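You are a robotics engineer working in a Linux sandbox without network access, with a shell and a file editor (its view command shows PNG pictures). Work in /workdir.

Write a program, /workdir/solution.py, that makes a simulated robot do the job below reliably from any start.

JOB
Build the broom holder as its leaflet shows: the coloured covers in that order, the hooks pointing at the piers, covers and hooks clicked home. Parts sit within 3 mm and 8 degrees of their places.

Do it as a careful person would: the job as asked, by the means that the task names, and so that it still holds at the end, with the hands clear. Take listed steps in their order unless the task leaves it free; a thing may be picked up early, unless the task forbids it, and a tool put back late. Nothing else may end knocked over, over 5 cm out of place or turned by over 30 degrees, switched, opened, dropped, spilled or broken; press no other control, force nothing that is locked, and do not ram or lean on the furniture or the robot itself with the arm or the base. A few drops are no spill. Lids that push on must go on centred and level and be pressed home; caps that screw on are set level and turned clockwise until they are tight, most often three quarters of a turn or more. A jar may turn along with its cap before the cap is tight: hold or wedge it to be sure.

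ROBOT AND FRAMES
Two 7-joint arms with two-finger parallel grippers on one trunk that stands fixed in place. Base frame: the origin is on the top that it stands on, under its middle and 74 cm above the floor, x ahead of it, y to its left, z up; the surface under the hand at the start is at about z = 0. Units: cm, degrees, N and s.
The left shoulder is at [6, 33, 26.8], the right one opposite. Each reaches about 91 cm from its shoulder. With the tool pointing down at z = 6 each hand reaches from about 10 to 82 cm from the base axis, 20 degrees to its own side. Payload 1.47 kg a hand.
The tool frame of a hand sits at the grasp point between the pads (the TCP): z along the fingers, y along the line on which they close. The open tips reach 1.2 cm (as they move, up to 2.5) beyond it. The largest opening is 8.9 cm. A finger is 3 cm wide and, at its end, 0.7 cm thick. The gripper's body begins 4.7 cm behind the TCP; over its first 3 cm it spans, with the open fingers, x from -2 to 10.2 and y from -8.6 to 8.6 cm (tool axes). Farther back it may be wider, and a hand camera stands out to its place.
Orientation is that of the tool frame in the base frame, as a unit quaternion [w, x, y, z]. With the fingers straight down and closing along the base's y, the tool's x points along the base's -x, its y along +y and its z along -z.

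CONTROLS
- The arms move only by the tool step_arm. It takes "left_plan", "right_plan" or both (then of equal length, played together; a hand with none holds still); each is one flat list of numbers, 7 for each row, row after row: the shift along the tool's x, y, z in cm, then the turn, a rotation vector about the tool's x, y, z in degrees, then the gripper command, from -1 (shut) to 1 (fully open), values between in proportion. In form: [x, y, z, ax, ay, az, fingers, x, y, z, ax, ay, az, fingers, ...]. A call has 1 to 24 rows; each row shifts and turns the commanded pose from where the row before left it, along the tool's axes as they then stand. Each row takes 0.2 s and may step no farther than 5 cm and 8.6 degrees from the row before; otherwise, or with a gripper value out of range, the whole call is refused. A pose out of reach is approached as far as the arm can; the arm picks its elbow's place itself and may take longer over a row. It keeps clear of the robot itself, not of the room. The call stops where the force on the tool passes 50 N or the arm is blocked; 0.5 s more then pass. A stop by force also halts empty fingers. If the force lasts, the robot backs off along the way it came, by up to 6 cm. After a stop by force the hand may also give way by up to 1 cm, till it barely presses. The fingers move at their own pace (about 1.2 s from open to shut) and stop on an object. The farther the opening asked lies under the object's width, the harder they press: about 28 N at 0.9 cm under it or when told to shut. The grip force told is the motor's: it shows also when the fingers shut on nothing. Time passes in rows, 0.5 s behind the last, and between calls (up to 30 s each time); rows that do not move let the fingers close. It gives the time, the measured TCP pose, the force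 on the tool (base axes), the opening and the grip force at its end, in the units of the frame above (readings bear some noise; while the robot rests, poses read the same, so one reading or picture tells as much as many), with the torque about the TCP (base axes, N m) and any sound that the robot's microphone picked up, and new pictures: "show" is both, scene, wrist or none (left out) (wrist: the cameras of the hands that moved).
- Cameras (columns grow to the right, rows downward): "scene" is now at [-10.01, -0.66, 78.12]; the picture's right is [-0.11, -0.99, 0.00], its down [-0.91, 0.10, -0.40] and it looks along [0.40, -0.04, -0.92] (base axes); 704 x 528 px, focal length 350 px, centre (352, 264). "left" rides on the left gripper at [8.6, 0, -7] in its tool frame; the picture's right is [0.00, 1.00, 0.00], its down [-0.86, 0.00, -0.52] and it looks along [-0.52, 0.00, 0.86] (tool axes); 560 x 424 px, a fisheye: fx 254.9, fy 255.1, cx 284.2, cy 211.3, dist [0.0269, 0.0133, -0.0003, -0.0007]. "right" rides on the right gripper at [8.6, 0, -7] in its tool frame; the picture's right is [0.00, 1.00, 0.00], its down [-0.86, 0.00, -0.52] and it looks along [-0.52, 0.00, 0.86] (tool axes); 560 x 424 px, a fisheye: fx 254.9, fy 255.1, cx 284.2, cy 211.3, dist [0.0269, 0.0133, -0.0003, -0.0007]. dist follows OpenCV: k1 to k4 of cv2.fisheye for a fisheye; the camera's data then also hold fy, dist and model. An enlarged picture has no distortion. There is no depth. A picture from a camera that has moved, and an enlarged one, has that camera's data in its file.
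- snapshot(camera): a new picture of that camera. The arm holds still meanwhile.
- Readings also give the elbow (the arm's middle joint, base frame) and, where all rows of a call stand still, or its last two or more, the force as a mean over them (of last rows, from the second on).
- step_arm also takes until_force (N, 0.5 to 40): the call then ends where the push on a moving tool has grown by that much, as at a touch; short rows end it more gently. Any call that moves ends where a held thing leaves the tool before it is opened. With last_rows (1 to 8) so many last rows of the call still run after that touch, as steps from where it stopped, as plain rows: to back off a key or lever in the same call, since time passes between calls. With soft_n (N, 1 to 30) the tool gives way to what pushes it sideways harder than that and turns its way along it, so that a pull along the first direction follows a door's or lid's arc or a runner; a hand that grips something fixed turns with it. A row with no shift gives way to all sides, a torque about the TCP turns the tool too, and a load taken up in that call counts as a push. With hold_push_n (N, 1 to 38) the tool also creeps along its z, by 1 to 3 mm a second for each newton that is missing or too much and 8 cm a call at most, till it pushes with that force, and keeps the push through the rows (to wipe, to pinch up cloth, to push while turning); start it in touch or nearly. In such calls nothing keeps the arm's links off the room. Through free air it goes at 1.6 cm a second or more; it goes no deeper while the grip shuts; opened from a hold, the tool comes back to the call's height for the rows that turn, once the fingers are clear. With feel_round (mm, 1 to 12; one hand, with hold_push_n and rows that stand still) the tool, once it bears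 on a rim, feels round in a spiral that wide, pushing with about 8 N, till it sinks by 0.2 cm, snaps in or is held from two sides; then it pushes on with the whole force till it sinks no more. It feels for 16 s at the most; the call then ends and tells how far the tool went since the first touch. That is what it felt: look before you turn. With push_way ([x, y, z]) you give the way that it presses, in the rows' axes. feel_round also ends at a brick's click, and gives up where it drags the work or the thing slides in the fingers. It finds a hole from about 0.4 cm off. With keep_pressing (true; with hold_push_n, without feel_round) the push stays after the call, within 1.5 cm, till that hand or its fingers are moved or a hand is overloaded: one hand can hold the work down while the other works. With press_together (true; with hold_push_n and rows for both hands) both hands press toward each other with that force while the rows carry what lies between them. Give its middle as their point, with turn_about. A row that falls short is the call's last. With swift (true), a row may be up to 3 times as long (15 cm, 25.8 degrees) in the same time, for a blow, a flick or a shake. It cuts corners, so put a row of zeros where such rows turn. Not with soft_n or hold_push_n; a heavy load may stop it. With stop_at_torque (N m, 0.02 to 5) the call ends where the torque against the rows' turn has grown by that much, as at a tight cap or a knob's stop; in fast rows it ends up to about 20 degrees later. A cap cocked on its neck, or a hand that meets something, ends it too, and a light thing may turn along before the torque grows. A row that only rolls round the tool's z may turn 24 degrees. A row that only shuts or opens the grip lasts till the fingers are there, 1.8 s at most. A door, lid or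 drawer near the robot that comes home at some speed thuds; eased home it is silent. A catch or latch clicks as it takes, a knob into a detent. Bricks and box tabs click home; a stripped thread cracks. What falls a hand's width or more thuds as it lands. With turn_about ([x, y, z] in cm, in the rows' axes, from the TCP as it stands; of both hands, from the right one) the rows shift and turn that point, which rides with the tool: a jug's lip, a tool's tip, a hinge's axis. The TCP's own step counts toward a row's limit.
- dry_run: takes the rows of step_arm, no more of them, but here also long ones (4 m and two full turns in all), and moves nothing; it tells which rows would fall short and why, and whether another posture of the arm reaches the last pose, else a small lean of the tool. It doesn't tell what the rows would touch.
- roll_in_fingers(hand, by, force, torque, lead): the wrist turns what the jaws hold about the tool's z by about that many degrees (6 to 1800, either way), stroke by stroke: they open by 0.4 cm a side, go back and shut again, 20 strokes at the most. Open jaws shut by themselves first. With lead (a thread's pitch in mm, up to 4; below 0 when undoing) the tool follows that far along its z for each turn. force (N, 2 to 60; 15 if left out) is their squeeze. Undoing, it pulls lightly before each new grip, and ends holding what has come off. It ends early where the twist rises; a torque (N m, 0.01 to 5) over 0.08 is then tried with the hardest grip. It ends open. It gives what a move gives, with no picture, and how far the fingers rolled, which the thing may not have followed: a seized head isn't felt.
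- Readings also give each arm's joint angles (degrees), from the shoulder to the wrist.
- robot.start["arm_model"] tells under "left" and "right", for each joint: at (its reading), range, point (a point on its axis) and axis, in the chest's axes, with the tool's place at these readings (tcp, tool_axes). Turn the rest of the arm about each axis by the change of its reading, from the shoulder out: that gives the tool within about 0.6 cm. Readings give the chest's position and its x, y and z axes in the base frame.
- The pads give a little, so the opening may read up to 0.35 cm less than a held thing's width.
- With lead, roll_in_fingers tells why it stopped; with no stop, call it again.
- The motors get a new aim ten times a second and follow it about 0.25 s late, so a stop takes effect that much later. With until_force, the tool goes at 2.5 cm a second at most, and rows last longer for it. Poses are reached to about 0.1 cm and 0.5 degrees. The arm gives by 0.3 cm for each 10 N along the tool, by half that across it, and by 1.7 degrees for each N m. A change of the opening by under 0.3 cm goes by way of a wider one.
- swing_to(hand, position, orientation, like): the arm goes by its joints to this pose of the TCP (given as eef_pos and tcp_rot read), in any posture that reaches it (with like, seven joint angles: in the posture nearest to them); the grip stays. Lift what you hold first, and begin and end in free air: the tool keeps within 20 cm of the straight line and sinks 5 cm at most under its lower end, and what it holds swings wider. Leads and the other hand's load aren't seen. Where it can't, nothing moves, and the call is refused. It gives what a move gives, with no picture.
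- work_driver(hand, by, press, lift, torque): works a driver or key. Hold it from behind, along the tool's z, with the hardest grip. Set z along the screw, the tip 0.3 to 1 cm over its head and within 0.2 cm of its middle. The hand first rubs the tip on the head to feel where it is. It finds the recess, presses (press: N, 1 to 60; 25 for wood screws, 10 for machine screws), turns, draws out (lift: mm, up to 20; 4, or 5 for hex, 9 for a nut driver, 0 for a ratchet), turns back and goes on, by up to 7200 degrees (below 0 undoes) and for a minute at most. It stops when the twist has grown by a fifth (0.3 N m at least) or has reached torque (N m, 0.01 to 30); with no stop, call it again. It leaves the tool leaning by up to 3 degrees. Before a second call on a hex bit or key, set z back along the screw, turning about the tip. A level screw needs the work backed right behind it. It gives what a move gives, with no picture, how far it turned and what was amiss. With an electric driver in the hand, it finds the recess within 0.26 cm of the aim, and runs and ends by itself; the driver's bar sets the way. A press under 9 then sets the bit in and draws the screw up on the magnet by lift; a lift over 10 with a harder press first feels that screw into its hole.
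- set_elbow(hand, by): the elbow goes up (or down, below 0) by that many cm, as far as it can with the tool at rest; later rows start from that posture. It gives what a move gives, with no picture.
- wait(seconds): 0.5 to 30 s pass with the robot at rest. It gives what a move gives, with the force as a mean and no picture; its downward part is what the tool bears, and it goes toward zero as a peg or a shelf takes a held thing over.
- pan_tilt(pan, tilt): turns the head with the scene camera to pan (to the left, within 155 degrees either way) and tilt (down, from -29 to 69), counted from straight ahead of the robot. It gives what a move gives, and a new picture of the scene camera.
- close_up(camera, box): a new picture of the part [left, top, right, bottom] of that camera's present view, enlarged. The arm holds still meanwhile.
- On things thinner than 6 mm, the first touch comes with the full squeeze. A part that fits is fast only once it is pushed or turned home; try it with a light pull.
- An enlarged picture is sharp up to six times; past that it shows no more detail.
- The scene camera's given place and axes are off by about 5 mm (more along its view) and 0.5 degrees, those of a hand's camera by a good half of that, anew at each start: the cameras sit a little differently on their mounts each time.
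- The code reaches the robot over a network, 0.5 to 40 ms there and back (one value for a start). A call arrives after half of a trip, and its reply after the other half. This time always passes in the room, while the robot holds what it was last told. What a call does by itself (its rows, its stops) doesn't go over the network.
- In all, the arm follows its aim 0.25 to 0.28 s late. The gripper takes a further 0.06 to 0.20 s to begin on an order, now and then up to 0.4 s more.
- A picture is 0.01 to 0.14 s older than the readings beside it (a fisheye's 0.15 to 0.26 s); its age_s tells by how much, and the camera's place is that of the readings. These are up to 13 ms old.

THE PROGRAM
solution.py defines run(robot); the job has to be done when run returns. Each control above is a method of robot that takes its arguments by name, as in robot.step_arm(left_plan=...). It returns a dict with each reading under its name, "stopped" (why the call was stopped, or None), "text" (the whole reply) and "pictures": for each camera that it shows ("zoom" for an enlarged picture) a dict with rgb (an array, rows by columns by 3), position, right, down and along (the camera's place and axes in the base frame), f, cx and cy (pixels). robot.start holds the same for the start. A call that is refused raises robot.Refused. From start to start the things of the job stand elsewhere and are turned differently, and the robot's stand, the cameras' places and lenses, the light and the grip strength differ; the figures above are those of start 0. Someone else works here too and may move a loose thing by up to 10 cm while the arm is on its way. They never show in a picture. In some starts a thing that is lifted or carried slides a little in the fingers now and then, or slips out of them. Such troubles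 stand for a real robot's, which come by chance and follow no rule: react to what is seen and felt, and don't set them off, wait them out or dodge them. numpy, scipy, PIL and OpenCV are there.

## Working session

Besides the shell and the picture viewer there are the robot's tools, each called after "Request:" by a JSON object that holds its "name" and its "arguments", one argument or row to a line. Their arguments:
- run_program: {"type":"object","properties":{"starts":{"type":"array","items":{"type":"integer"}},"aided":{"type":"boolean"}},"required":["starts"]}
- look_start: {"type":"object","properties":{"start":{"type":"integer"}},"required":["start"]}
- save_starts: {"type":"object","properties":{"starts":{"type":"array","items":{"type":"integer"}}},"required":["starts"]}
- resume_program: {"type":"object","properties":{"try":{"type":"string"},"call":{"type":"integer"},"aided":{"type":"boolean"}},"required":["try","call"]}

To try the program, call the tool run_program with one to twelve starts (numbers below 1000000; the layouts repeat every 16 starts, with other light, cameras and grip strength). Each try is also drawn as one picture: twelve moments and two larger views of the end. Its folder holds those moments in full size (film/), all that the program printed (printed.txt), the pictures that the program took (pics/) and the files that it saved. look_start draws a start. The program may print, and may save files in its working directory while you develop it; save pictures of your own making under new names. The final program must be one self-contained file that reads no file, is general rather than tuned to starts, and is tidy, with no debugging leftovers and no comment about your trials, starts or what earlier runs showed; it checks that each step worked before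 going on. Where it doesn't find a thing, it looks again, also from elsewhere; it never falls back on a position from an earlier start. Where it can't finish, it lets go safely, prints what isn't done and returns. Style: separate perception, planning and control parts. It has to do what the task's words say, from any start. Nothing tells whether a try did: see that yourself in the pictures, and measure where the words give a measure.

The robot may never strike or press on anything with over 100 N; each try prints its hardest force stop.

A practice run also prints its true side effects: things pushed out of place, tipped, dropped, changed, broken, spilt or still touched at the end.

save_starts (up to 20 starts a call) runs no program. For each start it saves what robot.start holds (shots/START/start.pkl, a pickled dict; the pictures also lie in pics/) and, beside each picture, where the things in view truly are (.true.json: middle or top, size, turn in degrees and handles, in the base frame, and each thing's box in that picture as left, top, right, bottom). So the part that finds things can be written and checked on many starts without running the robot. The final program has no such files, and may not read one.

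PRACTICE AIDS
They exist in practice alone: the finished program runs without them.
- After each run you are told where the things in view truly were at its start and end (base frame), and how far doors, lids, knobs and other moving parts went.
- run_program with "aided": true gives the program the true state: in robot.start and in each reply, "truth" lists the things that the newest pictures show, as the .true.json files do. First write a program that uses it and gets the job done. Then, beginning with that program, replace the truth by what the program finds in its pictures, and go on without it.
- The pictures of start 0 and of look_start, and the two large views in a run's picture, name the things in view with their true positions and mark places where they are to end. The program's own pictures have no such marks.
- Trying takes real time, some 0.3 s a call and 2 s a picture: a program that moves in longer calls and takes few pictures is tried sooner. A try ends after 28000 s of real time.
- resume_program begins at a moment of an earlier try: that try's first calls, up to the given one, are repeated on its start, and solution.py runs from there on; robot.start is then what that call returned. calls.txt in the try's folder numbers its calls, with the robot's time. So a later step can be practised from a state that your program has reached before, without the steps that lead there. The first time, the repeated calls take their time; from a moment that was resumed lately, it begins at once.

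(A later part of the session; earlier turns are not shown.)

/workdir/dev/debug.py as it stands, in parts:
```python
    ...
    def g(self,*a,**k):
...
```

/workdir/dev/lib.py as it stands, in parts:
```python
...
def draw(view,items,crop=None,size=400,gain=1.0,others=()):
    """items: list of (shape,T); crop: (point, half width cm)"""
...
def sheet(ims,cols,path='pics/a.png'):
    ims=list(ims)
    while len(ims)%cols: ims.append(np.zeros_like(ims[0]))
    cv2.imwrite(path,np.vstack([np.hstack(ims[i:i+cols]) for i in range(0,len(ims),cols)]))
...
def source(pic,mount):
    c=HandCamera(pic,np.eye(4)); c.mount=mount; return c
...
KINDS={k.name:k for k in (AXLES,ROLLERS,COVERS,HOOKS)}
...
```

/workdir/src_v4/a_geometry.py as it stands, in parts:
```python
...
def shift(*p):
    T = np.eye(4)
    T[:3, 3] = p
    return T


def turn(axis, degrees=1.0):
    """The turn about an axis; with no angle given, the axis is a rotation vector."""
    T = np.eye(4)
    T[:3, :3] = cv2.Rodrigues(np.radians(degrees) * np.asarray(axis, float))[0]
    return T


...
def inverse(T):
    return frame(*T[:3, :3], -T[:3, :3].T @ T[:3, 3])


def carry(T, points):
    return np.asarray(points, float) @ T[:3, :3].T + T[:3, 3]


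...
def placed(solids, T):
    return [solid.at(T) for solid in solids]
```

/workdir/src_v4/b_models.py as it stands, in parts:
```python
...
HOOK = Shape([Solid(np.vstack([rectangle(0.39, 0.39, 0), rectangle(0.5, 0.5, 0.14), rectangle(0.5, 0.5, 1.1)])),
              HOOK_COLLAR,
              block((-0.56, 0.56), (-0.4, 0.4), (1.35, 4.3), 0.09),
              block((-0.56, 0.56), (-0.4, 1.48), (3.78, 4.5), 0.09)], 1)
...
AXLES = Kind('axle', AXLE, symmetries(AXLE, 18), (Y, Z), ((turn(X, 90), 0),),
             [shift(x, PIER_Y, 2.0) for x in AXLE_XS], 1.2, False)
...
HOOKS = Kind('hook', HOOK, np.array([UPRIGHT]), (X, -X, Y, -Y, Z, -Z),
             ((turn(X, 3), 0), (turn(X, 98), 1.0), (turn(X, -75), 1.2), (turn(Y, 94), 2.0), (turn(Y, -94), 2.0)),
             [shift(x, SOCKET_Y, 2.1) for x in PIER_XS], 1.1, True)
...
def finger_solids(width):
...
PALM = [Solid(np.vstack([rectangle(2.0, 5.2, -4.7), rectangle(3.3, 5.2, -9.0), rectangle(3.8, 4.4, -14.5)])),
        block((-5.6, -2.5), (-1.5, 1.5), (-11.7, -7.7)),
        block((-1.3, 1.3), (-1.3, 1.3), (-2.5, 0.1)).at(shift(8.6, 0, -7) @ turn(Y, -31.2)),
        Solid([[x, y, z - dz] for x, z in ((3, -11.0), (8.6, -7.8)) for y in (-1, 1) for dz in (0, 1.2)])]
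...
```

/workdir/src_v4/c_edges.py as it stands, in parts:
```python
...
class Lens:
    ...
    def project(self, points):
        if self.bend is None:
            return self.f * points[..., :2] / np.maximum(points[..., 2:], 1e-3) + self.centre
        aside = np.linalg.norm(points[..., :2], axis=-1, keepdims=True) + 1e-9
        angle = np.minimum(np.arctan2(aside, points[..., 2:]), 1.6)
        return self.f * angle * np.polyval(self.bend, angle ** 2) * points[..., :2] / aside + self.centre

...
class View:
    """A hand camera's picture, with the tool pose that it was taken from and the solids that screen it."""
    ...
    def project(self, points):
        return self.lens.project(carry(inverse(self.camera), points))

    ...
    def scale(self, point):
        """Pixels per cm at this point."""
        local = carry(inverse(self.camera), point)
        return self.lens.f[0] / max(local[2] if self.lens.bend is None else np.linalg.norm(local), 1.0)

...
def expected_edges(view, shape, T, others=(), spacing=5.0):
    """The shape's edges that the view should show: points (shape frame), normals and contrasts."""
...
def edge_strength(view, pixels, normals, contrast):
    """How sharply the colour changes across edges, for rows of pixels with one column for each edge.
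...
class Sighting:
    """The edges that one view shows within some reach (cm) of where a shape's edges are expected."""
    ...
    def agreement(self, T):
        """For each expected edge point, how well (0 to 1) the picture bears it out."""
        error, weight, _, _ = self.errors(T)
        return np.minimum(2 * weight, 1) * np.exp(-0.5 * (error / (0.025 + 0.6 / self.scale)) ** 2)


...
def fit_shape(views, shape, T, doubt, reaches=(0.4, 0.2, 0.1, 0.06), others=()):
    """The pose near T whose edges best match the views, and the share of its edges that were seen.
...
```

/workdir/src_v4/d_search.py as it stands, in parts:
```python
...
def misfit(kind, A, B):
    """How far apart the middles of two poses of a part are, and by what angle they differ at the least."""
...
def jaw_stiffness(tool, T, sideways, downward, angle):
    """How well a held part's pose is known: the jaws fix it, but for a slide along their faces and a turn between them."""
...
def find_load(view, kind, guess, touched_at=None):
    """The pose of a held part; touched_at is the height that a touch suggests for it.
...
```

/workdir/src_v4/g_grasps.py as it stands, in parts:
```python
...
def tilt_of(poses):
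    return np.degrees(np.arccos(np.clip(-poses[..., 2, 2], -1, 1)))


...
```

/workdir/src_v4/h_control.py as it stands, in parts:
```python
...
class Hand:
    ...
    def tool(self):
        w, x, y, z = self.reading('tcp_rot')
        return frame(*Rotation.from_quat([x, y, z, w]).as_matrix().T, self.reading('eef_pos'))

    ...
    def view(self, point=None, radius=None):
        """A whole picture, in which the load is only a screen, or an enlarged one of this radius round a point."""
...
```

```bash
cd /workdir && cat > dev/u4.py <<'EOF'
exec(open('/workdir/dev/lib.py').read())
D=pickle.load(open('/workdir/dev/loads.pkl','rb'))
def view_of(o):
    v=o['raw']; src=source(dict(o['p0'],rgb=np.zeros((424,560,3))),o['hand']['mount']); src.table_hue=o['hand']['hue']
    w=View(dict(v['pic'],rgb=cv2.imdecode(v['png'],1)),v['tool'],src,placed(finger_solids(v['width'])+PALM[:1],v['tool'])); w.index=0; return w
def errs(o,T):
    k=KINDS[o['kind']]; t=o['truth']; tilt=np.degrees(np.arccos(np.clip(T[2,2] if k is HOOKS else abs(T[2,2]),-1,1)))
    c=carry(T,k.shape.corners)[:,2]
    return np.array([*(carry(T,k.shape.middle)-t['centre']),tilt,c.min()-t['foot_top_z'][0]])
if __name__=='__main__':
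  print([o['truth'] for o in D if o['truth'] and o['kind']=='hook'][5])
  for kind in sys.argv[1:]:
    print(kind)
    for i,o in enumerate(D):
        if o['kind']==kind and o['truth']:
            k=KINDS[kind]; v=view_of(o); T=find_load(v,k,o['prior']); g=inverse(o['prior'])@v.tool
            a,b=errs(o,o['prior']),errs(o,T); tt=o['truth'].get('tilt',0); tt=min(tt,180-tt) if k is not HOOKS else tt
            if np.abs(a[:3]).max()>0.2 or np.abs(b[:3]).max()>0.2 or abs(a[3]-tt)>3 or abs(b[3]-tt)>3:
                print(i,o['run'],o['prev'][:5],'y',g[:3,1].round(0),'tt',tt,'prior',a.round(2),'new',b.round(2))
EOF
timeout 550 python3 dev/u4.py hook roller cover axle | cut -c1-170
```

```text
{'name': 'cloth hook', 'centre': [40.0, -7.8, 12.0], 'size': [1.6, 2.3, 4.5], 'yaw': -49.0, 'tilt': 2, 'foot_top_z': [9.8, 14.3]}
hook
22 016_start227 bring y [-0. -1. -0.] tt 0 prior [0.04 0.02 0.23 0.21 0.28] new [ 0.03  0.04 -0.04  8.32 -0.02]
23 016_start227 bring y [-0. -1. -0.] tt 86 prior [ 0.04 -0.01 -0.03 94.08  0.23] new [ 0.04 -0.02 -0.1  94.24  0.17]
25 016_start227 bring y [-1.  0. -0.] tt 1 prior [0.   0.02 0.07 0.24 0.12] new [-0.05  0.11 -0.    5.65 -0.02]
26 016_start227 bring y [-1.  0.  0.] tt 6 prior [-0.06  0.08  0.01  0.09  0.16] new [-0.06  0.07  0.01  0.31  0.16]
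27 016_start227 bring y [-1. -0.  0.] tt 1 prior [-0.01  0.04  0.1   0.13  0.05] new [-0.08  0.01 -0.1  12.5  -0.25]
28 016_start227 bring y [-1. -0. -0.] tt 14 prior [-0.07 -0.07 -0.15  0.16  0.09] new [-0.06 -0.06 -0.15  0.68  0.1 ]
29 016_start227 bring y [-1. -0. -0.] tt 1 prior [ 0.02 -0.03  0.15  0.17  0.1 ] new [-0.08 -0.09 -0.07  7.75 -0.2 ]
30 016_start227 bring y [-1.  0.  0.] tt 8 prior [-0.08 -0.01 -0.17  0.23 -0.02] new [-0.1  -0.01 -0.21  4.54 -0.11]
45 016_start228 bring y [ 0.  1. -0.] tt 2 prior [ 0.09 -0.11  0.35  0.35  0.3 ] new [ 0.07 -0.08 -0.08  0.69 -0.13]
50 016_start228 bring y [1. 0. 0.] tt 0 prior [ 0.04 -0.03 -0.03  0.17  0.02] new [-0.01 -0.03 -0.12  5.17 -0.06]
51 016_start228 bring y [1. 0. 0.] tt 5 prior [ 0.05 -0.02 -0.07  0.24 -0.02] new [ 0.06 -0.02 -0.07  0.17 -0.02]
57 016_start228 bring y [ 1. -0.  0.] tt 0 prior [ 0.14 -0.01  0.27  0.12  0.22] new [ 0.07 -0.01 -0.03  1.95 -0.08]
97 016_start230 bring y [-1. -0.  0.] tt 1 prior [0.06 0.06 0.07 0.05 0.12] new [0.08 0.08 0.08 5.62 0.14]
98 016_start230 bring y [-1.  0. -0.] tt 5 prior [0.1  0.09 0.05 0.31 0.19] new [-0.01  0.02 -0.04  8.8   0.02]
99 016_start230 bring y [-1. -0. -0.] tt 4 prior [-0.08  0.04  0.    0.19  0.05] new [-0.08  0.03 -0.    0.76  0.04]
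100 016_start230 push y [-1. -0. -0.] tt 4 prior [-0.07 -0.05 -0.01  0.16  0.04] new [-0.07 -0.05 -0.01  0.48  0.03]
101 016_start230 push y [-1. -0.  0.] tt 5 prior [-0.04 -0.05 -0.06  0.23  0.09] new [-0.03 -0.05 -0.05  0.21  0.1 ]
102 016_start230 push y [-1. -0.  0.] tt 5 prior [-0.03  0.04 -0.07  0.1   0.08] new [-0.02  0.04 -0.07  0.08  0.08]
104 016_start230 bring y [ 1. -0.  0.] tt 0 prior [ 0.03 -0.01  0.34  0.09  0.39] new [ 0.05 -0.01 -0.01  0.69  0.03]
122 020_start231 push y [-0. -1. -0.] tt 0 prior [-0.03  0.08 -0.03  0.06  0.02] new [-0.01  0.13 -0.15 14.47 -0.12]
123 020_start231 push y [-0. -1. -0.] tt 14 prior [ 0.03  0.08 -0.19  0.06 -0.04] new [ 0.04  0.1  -0.19  1.17 -0.04]
124 020_start231 push y [-0. -1. -0.] tt 15 prior [ 0.03  0.11 -0.21  0.13 -0.06] new [ 0.03  0.12 -0.21  0.63 -0.07]
125 020_start231 push y [-0. -1. -0.] tt 16 prior [ 0.01  0.09 -0.19  0.15 -0.04] new [ 0.01  0.1  -0.2   0.29 -0.05]
126 020_start231 push y [-0. -1. -0.] tt 16 prior [-0.    0.11 -0.2   0.09 -0.05] new [-0.    0.11 -0.2   0.32 -0.05]
127 020_start231 push y [-0. -1. -0.] tt 16 prior [ 0.07  0.13 -0.2   0.18 -0.05] new [ 0.06  0.13 -0.19  0.19 -0.04]
128 020_start231 push y [-0. -1. -0.] tt 16 prior [ 0.01  0.13 -0.18  0.12 -0.03] new [ 0.01  0.13 -0.17  0.09 -0.02]
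129 020_start231 push y [-0. -1. -0.] tt 16 prior [ 0.06  0.12 -0.14  0.06 -0.09] new [ 0.07  0.12 -0.14  0.19 -0.09]
130 020_start231 bring y [-0. -1. -0.] tt 17 prior [-0.08  0.08 -0.22  2.93 -0.  ] new [-0.08  0.09 -0.23  2.87 -0.01]
133 020_start231 bring y [1. 0. 0.] tt 1 prior [0.07 0.03 0.24 0.2  0.28] new [0.03 0.03 0.24 0.3  0.29]
147 020_start232 bring y [1. 0. 0.] tt 1 prior [ 0.03 -0.01  0.25  0.25  0.3 ] new [-0.03 -0.01 -0.07  1.92 -0.02]
149 020_start232 bring y [1. 0. 0.] tt 4 prior [ 0.06 -0.   -0.02  0.16  0.03] new [ 0.08 -0.01  0.    2.13  0.03]
180 020_start234 bring y [ 1. -0. -0.] tt 5 prior [ 0.58 -1.74 -0.18  0.08 -0.13] new [ 0.57 -1.68 -1.59  1.89 -1.56]
181 020_start234 bring y [1. 0. 0.] tt 3 prior [ 0.57 -1.66 -1.56  0.18 -1.51] new [ 0.57 -1.66 -1.56  0.21 -1.51]
182 020_start234 push y [1. 0. 0.] tt 3 prior [ 0.6  -1.69 -1.61  0.21 -1.56] new [ 0.61 -1.69 -1.61  0.26 -1.56]
183 020_start234 push y [1. 0. 0.] tt 3 prior [ 0.55 -1.68 -1.52  0.26 -1.47] new [ 0.55 -1.68 -1.53  0.29 -1.48]
184 020_start234 push y [1. 0. 0.] tt 3 prior [ 0.62 -1.73 -1.6   0.29 -1.55] new [ 0.62 -1.73 -1.59  0.31 -1.55]
185 020_start234 push y [1. 0. 0.] tt 3 prior [ 0.61 -1.7  -1.6   0.02 -1.45] new [ 0.61 -1.7  -1.61  0.04 -1.46]
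186 020_start234 push y [1. 0. 0.] tt 3 prior [ 0.58 -1.64 -1.64  0.58 -1.59] new [ 0.59 -1.66 -1.56  0.2  -1.51]
187 020_start234 push y [1. 0. 0.] tt 3 prior [ 0.59 -1.62 -1.53  0.18 -1.48] new [ 0.59 -1.62 -1.53  0.19 -1.48]
188 020_start234 push y [1. 0. 0.] tt 2 prior [ 0.56 -1.65 -1.76  0.2  -1.71] new [ 0.57 -1.65 -1.54  0.76 -1.49]
189 020_start234 push y [1. 0. 0.] tt 3 prior [ 0.61 -1.66 -1.47  0.15 -1.42] new [ 0.61 -1.65 -1.48  0.12 -1.43]
190 020_start234 bring y [1. 0. 0.] tt 6 prior [ 0.04 -1.65 -1.56  2.98 -1.55] new [ 0.04 -1.65 -1.56  2.87 -1.54]
192 020_start234 bring y [-1. -0. -0.] tt 83 prior [ 0.02  0.23  0.2  98.    0.56] new [  0.01   0.22   0.21 100.36   0.49]
228 024_start235 bring y [1. 0. 0.] tt 1 prior [-0.22  0.    0.17  0.34  0.21] new [-0.15  0.   -0.25  1.64 -0.23]
229 024_start235 bring y [1. 0. 0.] tt 1 prior [-0.23 -0.03 -0.22  0.24 -0.18] new [-0.22 -0.04 -0.22  0.13 -0.17]
230 024_start235 push y [1. 0. 0.] tt 1 prior [-0.16 -0.05 -0.24  0.13 -0.19] new [-0.16 -0.05 -0.24  0.2  -0.19]
231 024_start235 push y [1. 0. 0.] tt 1 prior [-0.19 -0.01 -0.21  0.19 -0.16] new [-0.19 -0.02 -0.21  0.26 -0.16]
232 024_start235 push y [ 1.  0. -0.] tt 1 prior [-0.15 -0.04 -0.27  0.26 -0.22] new [-0.15 -0.04 -0.27  0.34 -0.22]
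268 024_start237 bring y [ 1. -0.  0.] tt 0 prior [0.11 0.03 0.05 0.02 0.1 ] new [ 0.04  0.02 -0.    3.46  0.05]
327 028_start239 bring y [-1.  0.  0.] tt 1 prior [-0.16  0.01  0.07  0.15  0.01] new [-0.    0.   -0.28  8.67 -0.42]
328 028_start239 bring y [-1.  0. -0.] tt 9 prior [-0.01 -0.02 -0.37  0.21 -0.22] new [ 0.27 -0.01 -0.6  12.41 -0.55]
329 028_start239 bring y [-1.  0. -0.] tt 21 prior [ 0.14 -0.01 -0.65  0.26 -0.3 ] new [ 0.07 -0.02 -0.51  1.74 -0.16]
330 028_start239 push y [-1.  0. -0.] tt 19 prior [ 0.08  0.01 -0.43  0.27 -0.18] new [ 0.07  0.01 -0.42  0.3  -0.17]
331 028_start239 push y [-1.  0. -0.] tt 19 prior [ 0.05 -0.01 -0.48  0.09 -0.24] new [ 0.04 -0.01 -0.48  0.05 -0.23]
335 028_start239 bring y [ 0. -1. -0.] tt 1 prior [ 0.03 -0.05  0.01  0.05  0.06] new [ 0.04 -0.08 -0.2   7.85 -0.19]
336 028_start239 bring y [ 0. -1. -0.] tt 86 prior [-0.03 -0.2   0.06 94.08  0.33] new [-0.03 -0.06 -0.16 91.63  0.07]
337 028_start239 bring y [-0. -1.  0.] tt 1 prior [ 0.03  0.02 -0.09  0.08 -0.04] new [ 0.03  0.03 -0.2   0.18 -0.15]
355 029_start233 bring y [-1. -0. -0.] tt 0 prior [-0.14 -0.03 -0.07  0.11 -0.02] new [ 0.2   0.    0.52 17.37  0.46]
356 029_start233 bring y [-1.  0. -0.] tt 17 prior [0.42 0.08 0.5  0.28 0.74] new [0.43 0.08 0.54 1.05 0.78]
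357 029_start233 push y [-1.  0. -0.] tt 18 prior [0.41 0.11 0.56 0.26 0.81] new [ 0.22  0.08 -0.14 15.32  0.17]
360 029_start233 push y [-1.  0.  0.] tt 2 prior [ 0.22 -0.04 -0.13  0.12 -0.08] new [ 0.21 -0.04 -0.13  0.22 -0.08]
366 029_start233 bring y [1. 0. 0.] tt 75 prior [ 0.   -0.09  0.02 75.04  1.  ] new [ 0.02 -0.07 -0.97 78.52 -0.07]
367 029_start233 bring y [ 1. -0.  0.] tt 72 prior [ 0.01 -0.   -0.96 74.9   0.12] new [ 0.03 -0.01 -0.88 75.04  0.2 ]
388 029_start234 bring y [1. 0. 0.] tt 0 prior [-0.06  0.06  0.03  0.21 -0.02] new [-0.02 -0.04 -0.01  6.35 -0.06]
389 029_start234 bring y [1. 0. 0.] tt 7 prior [-0.    0.01 -0.05  0.14  0.1 ] new [-0.01  0.03 -0.05  1.28  0.09]
524 031_start251 bring y [-1.  0. -0.] tt 2 prior [ 0.03 -0.    0.1   3.08  0.12] new [ 0.02 -0.14 -0.12  5.45 -0.07]
525 031_start251 bring y [-1. -0.  0.] tt 11 prior [ 0.06 -0.16 -0.1   3.01  0.02] new [ 0.06 -0.16 -0.09  3.15  0.03]
526 031_start251 bring y [-1.  0.  0.] tt 1 prior [0.03 0.04 0.31 0.09 0.36] new [ 0.18  0.06 -0.19  8.81 -0.23]
527 031_start251 bring y [-1. -0.  0.] tt 10 prior [ 0.12 -0.01 -0.21  0.04 -0.06] new [ 0.11 -0.01 -0.2   0.19 -0.05]
528 031_start251 push y [-1. -0.  0.] tt 9 prior [ 0.07  0.01 -0.15  0.2  -0.01] new [ 0.07  0.01 -0.15  0.19 -0.  ]
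538 032_start242 bring y [ 0.  1. -0.] tt 3 prior [ 0.09 -0.02  0.25  1.27  0.3 ] new [ 0.05 -0.03  0.2   2.88  0.23]
roller
37 016_start228 bring y [-0.  1.  0.] tt 1 prior [ 0.02 -0.11  0.41  0.27  0.44] new [ 0.01 -0.08  0.06  0.91  0.08]
159 020_start233 bring y [0. 1. 0.] tt 0 prior [ 0.03 -0.25  0.19  0.18  0.13] new [ 0.03 -0.21  0.28  7.8   0.02]
160 020_start233 bring y [ 0.  1. -0.] tt 15 prior [-0.22 -0.16  0.17 22.67  0.19] new [-0.22 -0.16  0.16 22.72  0.19]
420 031_start240 bring y [-0.  1. -0.] tt 12 prior [0.02 0.15 0.35 0.05 0.69] new [ 0.02 -0.25 -0.73 18.8  -0.83]
421 031_start240 bring y [ 0.  1. -0.] tt 30 prior [ 0.02 -0.03 -0.83  0.15 -0.09] new [ 0.02 -0.04 -0.8   0.42 -0.07]
cover
89 016_start230 bring y [-0.  1. -0.] tt 2 prior [ 0.06 -0.07  0.4   0.1   0.55] new [ 0.03 -0.02 -0.    1.42  0.09]
145 020_start232 bring y [-0.  1. -0.] tt 3 prior [0.01 0.03 0.2  0.11 0.25] new [ 0.02 -0.06 -0.05  2.89 -0.12]
224 024_start235 bring y [ 1. -0.  0.] tt 1 prior [ 0.02 -0.05  0.27  0.23  0.21] new [ 0.01 -0.06  0.03  0.54 -0.04]
283 028_start235 bring y [ 1.  0. -0.] tt 1 prior [0.06 0.02 0.2  0.16 0.24] new [ 0.04  0.01 -0.05  0.17 -0.01]
423 031_start240 bring y [0. 1. 0.] tt 4 prior [0.01 0.01 0.15 0.24 0.29] new [ 0.    0.05 -0.13  2.75 -0.1 ]
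507 031_start251 bring y [1. 0. 0.] tt 0 prior [0.04 0.01 0.52 0.   0.47] new [-0.03  0.   -0.04  1.36 -0.14]
axle
316 028_start239 bring y [0. 1. 0.] tt 0 prior [-0.04  0.01  0.05  0.34 -0.  ] new [-0.07  0.01 -1.25  0.22 -1.3 ]
317 028_start239 bring y [0. 1. 0.] tt 0 prior [ 0.04 -0.04 -1.28  0.22 -1.33] new [ 0.03 -0.04 -1.27  0.26 -1.33]
456 031_start241 bring y [0. 1. 0.] tt 0 prior [ 0.04  0.   -0.09  0.36 -0.04] new [ 0.01  0.01 -1.52  0.28 -1.47]
457 031_start241 bring y [0. 1. 0.] tt 0 prior [-0.   -0.03 -1.43  0.28 -1.48] new [-0.01 -0.03 -1.43  0.3  -1.48]
458 031_start241 push y [0. 1. 0.] tt 1 prior [-0.03 -0.03 -1.42  0.22 -1.47] new [-0.04 -0.03 -1.42  0.13 -1.47]
459 031_start241 push y [0. 1. 0.] tt 1 prior [-0.07 -0.04 -1.42  0.13 -1.47] new [-0.07 -0.04 -1.41  0.09 -1.46]
```

```bash
cd /workdir && cat > dev/u5.py <<'EOF'
exec(open('/workdir/dev/u4.py').read().split("if __name__")[0])
ims=[]
for i in map(int,sys.argv[1:]):
    o=D[i]; k=KINDS[o['kind']]; v=view_of(o); T=find_load(v,k,o['prior'])
    c=(carry(o['prior'],k.shape.middle),4.0)
    ims+=[draw(v,[],c,330,1.4),draw(v,[(k.shape,o['prior'])],c,330,1.4),draw(v,[(k.shape,T)],c,330,1.4)]
    print(i,o['truth'])
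sheet(ims,3)
EOF
timeout 200 python3 dev/u5.py 316 456 420 355
```

```text
316 {'name': 'steel axle', 'centre': [41.4, -12.9, 12.2], 'size': [0.8, 0.8, 4.9], 'yaw': -158.0, 'tilt': 0, 'foot_top_z': [9.8, 14.7]}
456 {'name': 'steel axle', 'centre': [39.2, -11.5, 12.3], 'size': [0.8, 0.8, 4.9], 'yaw': -160.0, 'tilt': 0, 'foot_top_z': [9.8, 14.7]}
420 {'name': 'rubber roller', 'centre': [43.5, 46.3, 10.8], 'size': [3.3, 3.3, 2.7], 'yaw': 88.0, 'tilt': 12, 'foot_top_z': [9.1, 12.5]}
355 {'name': 'cloth hook', 'centre': [31.6, 5.7, 12.1], 'size': [1.6, 2.3, 4.5], 'yaw': -81.0, 'tilt': 0, 'foot_top_z': [9.8, 14.3]}
```

View /workdir/pics/a.png

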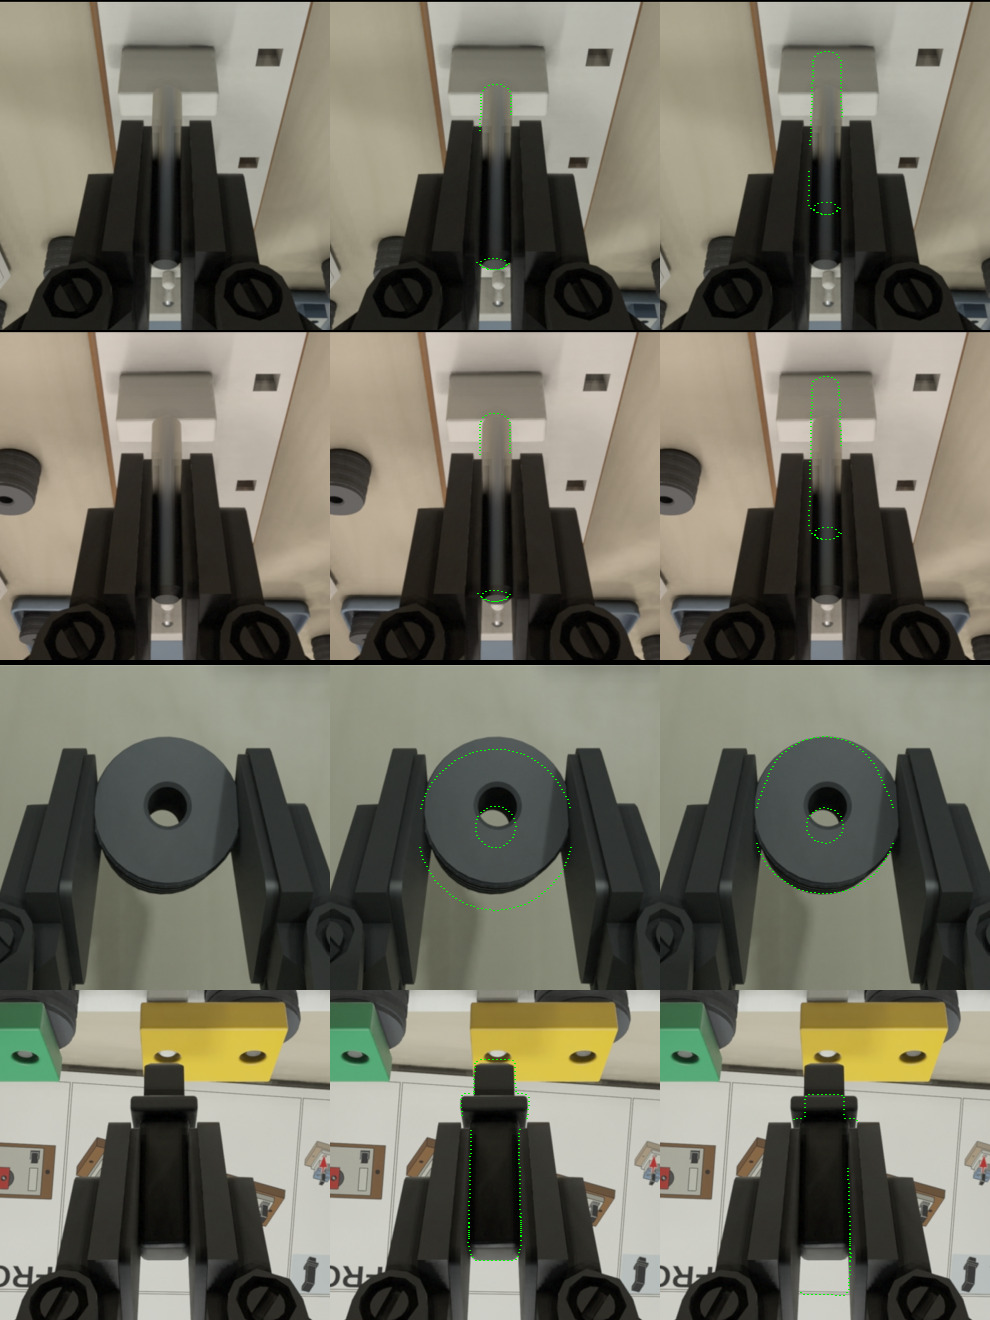

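```bash
cd /workdir && cat > dev/u6.py <<'EOF'
exec(open('/workdir/dev/u4.py').read().split("if __name__")[0])
def find2(view, kind, guess, doubts, pen=0.08):
    def fit(drop):
        start = shift(0, 0, -drop) @ guess
        T = fit_shape([view], kind.shape, start, jaw_stiffness(view.tool, start, *doubts), (0.3, 0.15, 0.08, 0.05))[0]
        sighting = Sighting(view, kind.shape, T, 0.05)
        across = sighting.normals[:, 1] ** 2 + 0.02
        merit = across @ sighting.agreement(T) / max(across.sum(), 5)
        return merit - pen * bool(drop), T
    merit, T = fit(0)
    if merit > 0.7: return T
    return max([(merit, T), *map(fit, np.arange(-1, 5) * 0.4)], key=lambda f: f[0])[1]
S=[(i,o,view_of(o)) for i,o in enumerate(D) if o['kind']=='hook' and o['truth'] and abs(errs(o,o['prior'])[3]-o['truth']['tilt'])<=3 and abs(errs(o,o['prior'])[1])<1 and o['truth']['tilt']<10]
print(len(S))
for name,f in [('prior',lambda v,o:o['prior']),('old',lambda v,o:find_load(v,HOOKS,o['prior']))]+[(str(d),lambda v,o,d=d:find2(v,HOOKS,o['prior'],d)) for d in ((0.04,0.3,0.7),(0.04,0.3,0.2),(0.02,0.3,0.2),(0.02,0.2,0.4))]:
    E=[];bad=[]
    for i,o,v in S:
        T=f(v,o); e=errs(o,T); e[3]=misfit(HOOKS,T,o['prior'])[1]; E.append(e)
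        if np.abs(e[:3]).max()>0.2 or e[3]>3: bad.append((i,*e[[0,1,2,3]].round(2).tolist()))
    E=np.array(E); print(name,'rms',np.sqrt((E**2).mean(0)),'bad',len(bad),bad if len(bad)<9 else '')
EOF
timeout 550 python3 dev/u6.py
```

```text
112
prior rms [0.081 0.045 0.11  0.    0.11 ] bad 14 
old rms [0.078 0.051 0.114 3.499 0.111] bad 24 
(0.04, 0.3, 0.7) rms [0.08  0.046 0.136 0.201 0.132] bad 11 
(0.04, 0.3, 0.2) rms [0.08  0.046 0.138 0.158 0.134] bad 11 
(0.02, 0.3, 0.2) rms [0.08  0.046 0.143 0.166 0.14 ] bad 12 
(0.02, 0.2, 0.4) rms [0.08  0.046 0.145 0.188 0.141] bad 12 
```

```bash
cd /workdir && cat > dev/u7.py <<'EOF'
exec(open('/workdir/dev/u6.py').read().split("print(len(S))")[0])
ims=[]
for i,o,v in S:
    T=find2(v,HOOKS,o['prior'],(0.04,0.3,0.7)); e=errs(o,T); p=errs(o,o['prior'])
    if np.abs(e[:3]).max()>0.2:
        print(i,o['run'],p[:3].round(2),e[:3].round(2),'tilt',tilt_of(v.tool).round(0))
        c=(carry(o['prior'],HOOK.middle),3.2)
        if len(ims)<24: ims+=[draw(v,[(HOOK,o['prior'])],c,300,1.6),draw(v,[(HOOK,T)],c,300,1.6)]
sheet(ims,6)
EOF
timeout 550 python3 dev/u7.py
```

```text
133 020_start231 [0.07 0.03 0.24] [0.03 0.03 0.32] tilt 45.0
228 024_start235 [-0.22  0.    0.17] [-0.23  0.   -0.43] tilt 0.0
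229 024_start235 [-0.23 -0.03 -0.22] [-0.22 -0.04 -0.22] tilt 2.0
230 024_start235 [-0.16 -0.05 -0.24] [-0.16 -0.05 -0.24] tilt 2.0
231 024_start235 [-0.19 -0.01 -0.21] [-0.19 -0.02 -0.21] tilt 2.0
232 024_start235 [-0.15 -0.04 -0.27] [-0.15 -0.04 -0.27] tilt 2.0
268 024_start237 [0.11 0.03 0.05] [0.11 0.02 0.46] tilt 15.0
337 028_start239 [ 0.03  0.02 -0.09] [ 0.03  0.03 -0.2 ] tilt 45.0
360 029_start233 [ 0.22 -0.04 -0.13] [ 0.21 -0.04 -0.13] tilt 28.0
432 031_start240 [0.07 0.   0.04] [ 0.08 -0.01  0.35] tilt 15.0
526 031_start251 [0.03 0.04 0.31] [0.03 0.06 0.74] tilt 30.0
```

View /workdir/pics/a.png

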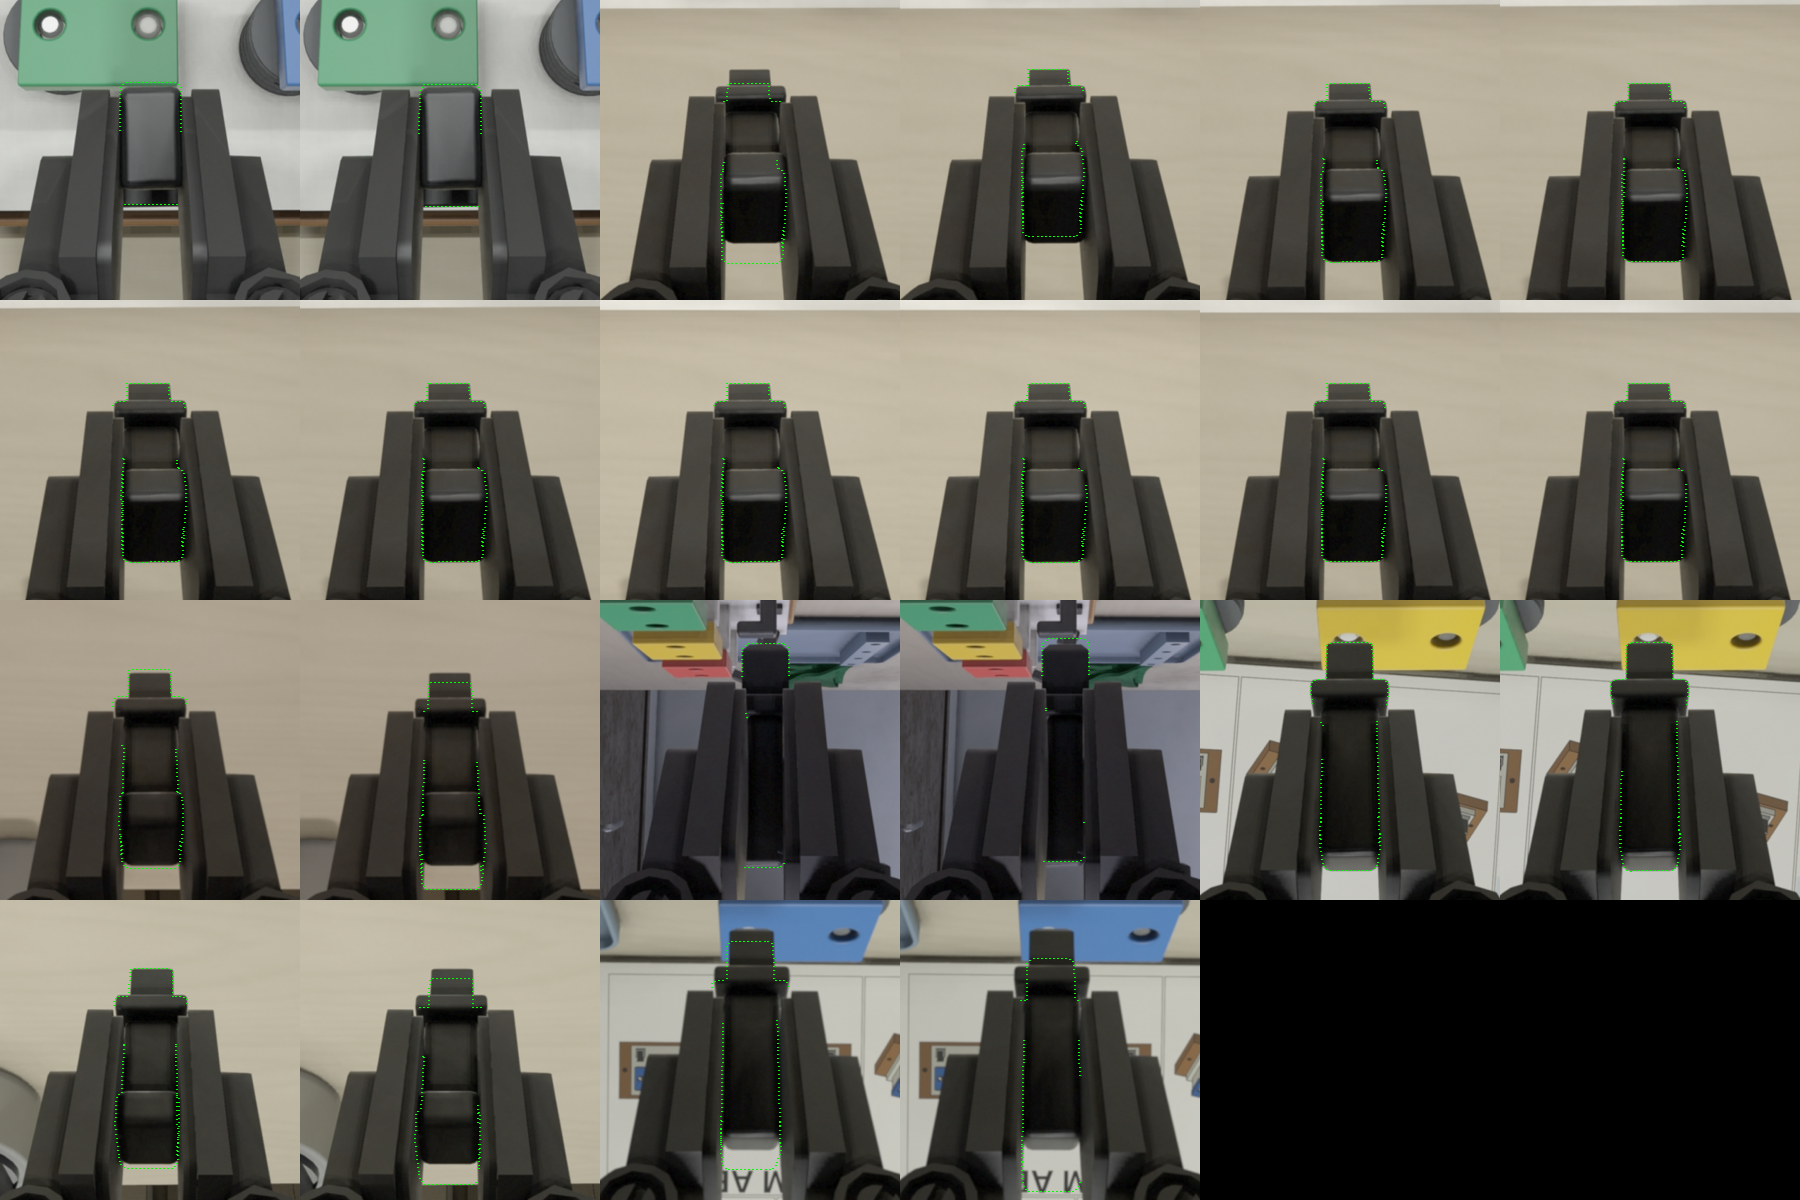

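```bash
cd /workdir && cat > dev/u8.py <<'EOF'
exec(open('/workdir/dev/u4.py').read().split("if __name__")[0])
def find3(view, kind, guess, touched_at=None, cap=None, pd=0.1, pa=0.008, play=0.04, pj=0.03):
    pivot, y = view.tool @ shift(0, 0, 1.5), view.tool[:3, 1]
    drops = np.arange(-0.4, 2.0, 0.04)
    moves, found = np.outer(drops, y * y[2] - Z), []
    cap = cap or (0.1 if kind is AXLES else 0.6)
    for angle in [0] if kind in (HOOKS, AXLES) else range(-24, 25, 3):
        T = pivot @ turn(Y, angle) @ inverse(pivot) @ guess
        points, normals, contrast = expected_edges(view, kind.shape, T, spacing=4.0)
        pixels, aside = view.project(carry(T, points) + moves[:, None]), play * view.scale(T[:3, 3])
        s = np.max([edge_strength(view, pixels + side * normals, normals, contrast) for side in (-aside, -aside/2, 0, aside/2, aside)], 0)
        across = normals[:, 1] ** 2
        merit = np.sqrt(np.minimum(s / cap, 1)) @ across / max(across.sum(), 5)
        merit -= pd * np.abs(drops) + pj * np.minimum(np.abs(drops) / 0.3, 1) + pa * abs(angle)
        found.append((merit.max(), shift(*moves[merit.argmax()]) @ T))
    T = max(found, key=lambda f: f[0])[1]
    return fit_shape([view], kind.shape, T, jaw_stiffness(view.tool, T, 0.03, 0.1, 0.7 if kind in (HOOKS, AXLES) else 2), (0.1, 0.06))[0]
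def cases(kind):
    out=[]
    for i,o in enumerate(D):
        if o['kind']==kind and o['truth']:
            tt=o['truth']['tilt']; tt=tt if kind=='hook' else min(tt,180-tt); p=errs(o,o['prior'])
            if abs(p[3]-tt)<=3 and np.abs(p[:2]).max()<0.2 and tt<10 and p[2]>-0.2: out.append((i,o,view_of(o)))
    return out
def report(name,S,f):
    for up,rot in ((0,0),(0.4,0),(1.0,0),(0.3,12),(0.3,-12)):
        if rot and S[0][1]['kind'] in ('hook','axle'): continue
        E=[];bad=[];t0=time.time()
        for i,o,v in S:
            k=KINDS[o['kind']]; pivot=v.tool@shift(0,0,1.5)
            T=f(v,k,shift(0,0,up)@pivot@turn(Y,rot)@inverse(pivot)@o['prior']); e=errs(o,T); e[3]=misfit(k,T,o['prior'])[1]; E.append(e)
            if np.abs(e[:2]).max()>0.2 or abs(e[2])>0.25 or e[3]>5: bad.append((i,*e[[2,3]].round(1).tolist()))
        E=np.array(E); print(name,up,rot,'rms',np.sqrt((E[:,:4]**2).mean(0)),'bad',len(bad),'of',len(S),bad if len(bad)<7 else '',f'{(time.time()-t0)/len(S):.2f}s',flush=True)
if __name__=='__main__':
  for kind in sys.argv[1:]:
    S=cases(kind); print(kind)
    if kind in ('axle','hook'): report('old',S[::1 if kind=='axle' else 3],find_load)
    report('new',S,find3)
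EOF
timeout 570 python3 dev/u8.py hook axle roller cover
```

```text
hook
old 0 0 rms [0.073 0.052 0.122 4.15 ] bad 6 of 36 [(29, -0.1, 7.9), (97, 0.1, 5.6), (327, -0.3, 8.5), (355, 0.5, 17.5), (388, -0.0, 6.6), (524, -0.1, 8.5)] 0.24s
old 0.4 0 rms [0.074 0.126 0.269 5.704] bad 13 of 36  0.82s
old 1.0 0 rms [0.072 0.058 0.357 6.908] bad 14 of 36  0.84s
new 0 0 rms [0.067 0.046 0.111 0.215] bad 2 of 106 [(431, 0.3, 0.2), (538, 0.7, 0.5)] 0.02s
new 0.4 0 rms [0.067 0.047 0.134 0.225] bad 7 of 106  0.02s
new 1.0 0 rms [0.067 0.047 0.245 0.221] bad 10 of 106  0.02s
axle
old 0 0 rms [0.039 0.055 0.206 0.114] bad 2 of 98 [(316, -1.2, 0.2), (456, -1.5, 0.3)] 0.01s
old 0.4 0 rms [0.039 0.055 0.208 0.115] bad 2 of 98 [(316, -1.3, 0.2), (456, -1.5, 0.3)] 0.01s
old 1.0 0 rms [0.039 0.055 0.909 0.1  ] bad 30 of 98  0.01s
new 0 0 rms [0.039 0.054 0.04  0.14 ] bad 0 of 98 [] 0.01s
new 0.4 0 rms [0.039 0.054 0.077 0.133] bad 2 of 98 [(138, 0.4, 0.1), (198, 0.4, 0.0)] 0.01s
new 1.0 0 rms [0.038 0.054 0.501 0.123] bad 25 of 98  0.01s
roller
new 0 0 rms [0.039 0.051 0.047 0.517] bad 0 of 88 [] 0.14s
new 0.4 0 rms [0.04  0.052 0.048 0.518] bad 0 of 88 [] 0.15s
new 1.0 0 rms [0.041 0.052 0.192 0.909] bad 2 of 88 [(169, 1.3, 5.0), (373, 1.2, 5.0)] 0.14s
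new 0.3 12 rms [0.053 0.08  0.08  2.114] bad 3 of 88 [(170, 0.3, 11.8), (374, 0.1, 11.7), (480, -0.3, 8.8)] 0.13s
new 0.3 -12 rms [0.036 0.061 0.054 1.229] bad 0 of 88 [] 0.15s
cover
new 0 0 rms [0.033 0.047 0.06  0.602] bad 0 of 93 [] 0.21s
new 0.4 0 rms [0.033 0.047 0.061 0.67 ] bad 0 of 93 [] 0.17s
new 1.0 0 rms [0.033 0.046 0.06  0.635] bad 0 of 93 [] 0.15s
new 0.3 12 rms [0.052 0.065 0.059 1.086] bad 0 of 93 [] 0.13s
new 0.3 -12 rms [0.041 0.072 0.106 1.614] bad 2 of 93 [(79, 0.0, 13.1), (90, -0.1, 0.9)] 0.14s
```

```bash
cd /workdir && sed -e 's/for angle in \[0\] if kind in (HOOKS, AXLES) else range(-24, 25, 3)/for angle in range(-24, 25, 3) if swing else [0]/' -e 's/pj=0.03)/pj=0.03, swing=True)/' -e "s/        if rot and S\[0\]\[1\].*//" dev/u8.py | sed '/^if __name__/,$d' > dev/u9.py && cat >> dev/u9.py <<'EOF'
import functools as ft
if __name__=='__main__':
  S=cases('hook')
  for kw in (dict(pa=0.008),dict(pa=0.016),):
    report('hook'+str(kw),S,ft.partial(find3,**kw))
  S=cases('axle')
  for kw in (dict(pa=0.008),dict(pa=0.016,pd=0.05,cap=0.06)):
    report('axle'+str(kw),S,ft.partial(find3,**kw))
EOF
timeout 570 python3 dev/u9.py
```

```text
hook{'pa': 0.008} 0 0 rms [0.065 0.052 0.089 2.695] bad 9 of 106  0.13s
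hook{'pa': 0.008} 0.4 0 rms [0.067 0.058 0.128 4.599] bad 16 of 106  0.14s
hook{'pa': 0.008} 1.0 0 rms [0.069 0.058 0.263 3.488] bad 16 of 106  0.14s
hook{'pa': 0.008} 0.3 12 rms [0.116 0.075 0.173 7.16 ] bad 34 of 106  0.12s
hook{'pa': 0.008} 0.3 -12 rms [0.119 0.079 0.202 6.547] bad 46 of 106  0.12s
hook{'pa': 0.016} 0 0 rms [0.065 0.047 0.09  1.003] bad 2 of 106 [(431, 0.3, 0.2), (524, -0.1, 6.0)] 0.13s
hook{'pa': 0.016} 0.4 0 rms [0.064 0.048 0.115 1.11 ] bad 7 of 106  0.14s
hook{'pa': 0.016} 1.0 0 rms [0.066 0.048 0.223 1.107] bad 10 of 106  0.16s
hook{'pa': 0.016} 0.3 12 rms [0.127 0.093 0.232 8.01 ] bad 52 of 106  0.13s
hook{'pa': 0.016} 0.3 -12 rms [0.163 0.091 0.194 8.903] bad 77 of 106  0.12s
axle{'pa': 0.008} 0 0 rms [0.039 0.052 0.04  0.545] bad 0 of 98 [] 0.07s
axle{'pa': 0.008} 0.4 0 rms [0.039 0.053 0.105 0.924] bad 6 of 98 [(61, 0.4, 3.1), (62, 0.4, 3.0), (106, 0.3, 3.1), (138, 0.4, 0.1), (165, 0.4, 3.1), (198, 0.4, 0.0)] 0.07s
axle{'pa': 0.008} 1.0 0 rms [0.038 0.055 0.509 1.432] bad 26 of 98  0.07s
axle{'pa': 0.008} 0.3 12 rms [0.068 0.138 0.336 9.293] bad 68 of 98  0.08s
axle{'pa': 0.008} 0.3 -12 rms [ 0.078  0.134  0.21  11.583] bad 93 of 98  0.09s
axle{'pa': 0.016, 'pd': 0.05, 'cap': 0.06} 0 0 rms [0.039 0.054 0.041 0.14 ] bad 0 of 98 [] 0.06s
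axle{'pa': 0.016, 'pd': 0.05, 'cap': 0.06} 0.4 0 rms [0.039 0.054 0.048 0.128] bad 0 of 98 [] 0.05s
axle{'pa': 0.016, 'pd': 0.05, 'cap': 0.06} 1.0 0 rms [0.038 0.054 0.504 0.117] bad 23 of 98  0.05s
axle{'pa': 0.016, 'pd': 0.05, 'cap': 0.06} 0.3 12 rms [ 0.081  0.166  0.444 11.545] bad 96 of 98  0.05s
axle{'pa': 0.016, 'pd': 0.05, 'cap': 0.06} 0.3 -12 rms [ 0.079  0.143  0.209 11.947] bad 98 of 98  0.06s
```

```bash
cd /workdir && cat > dev/u10.py <<'EOF'
exec(open('/workdir/dev/u8.py').read().split("if __name__=='__main__':\n  for kind")[0])
ims=[]
for i in map(int,sys.argv[1:]):
    o=D[i]; k=KINDS[o['kind']]; v=view_of(o); T=find3(v,k,o['prior']); print(i,errs(o,o['prior']),errs(o,T),o['truth']['tilt'])
    c=(carry(o['prior'],k.shape.middle),3.4)
    ims+=[draw(v,[(k.shape,o['prior'])],c,300,1.6),draw(v,[(k.shape,T)],c,300,1.6)]
sheet(ims,4)
EOF
timeout 100 python3 dev/u10.py 431 538 420 159 133 526
```

```text
431 [ 0.03  -0.023  0.12   3.011  0.134] [ 0.034 -0.003  0.279  2.958  0.293] 5
538 [ 0.089 -0.024  0.254  1.272  0.302] [0.073 0.004 0.668 1.523 0.713] 3
420 [0.017 0.154 0.348 0.052 0.687] [ 0.019 -0.116  0.387 17.757  0.304] 12
159 [ 0.027 -0.248  0.191  0.177  0.126] [ 0.028 -0.226  0.417  3.723  0.257] 0
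133 [0.073 0.029 0.238 0.198 0.285] [0.044 0.028 0.246 0.206 0.294] 1
526 [0.033 0.04  0.308 0.085 0.358] [ 0.036  0.054 -0.011  0.243  0.036] 1
```

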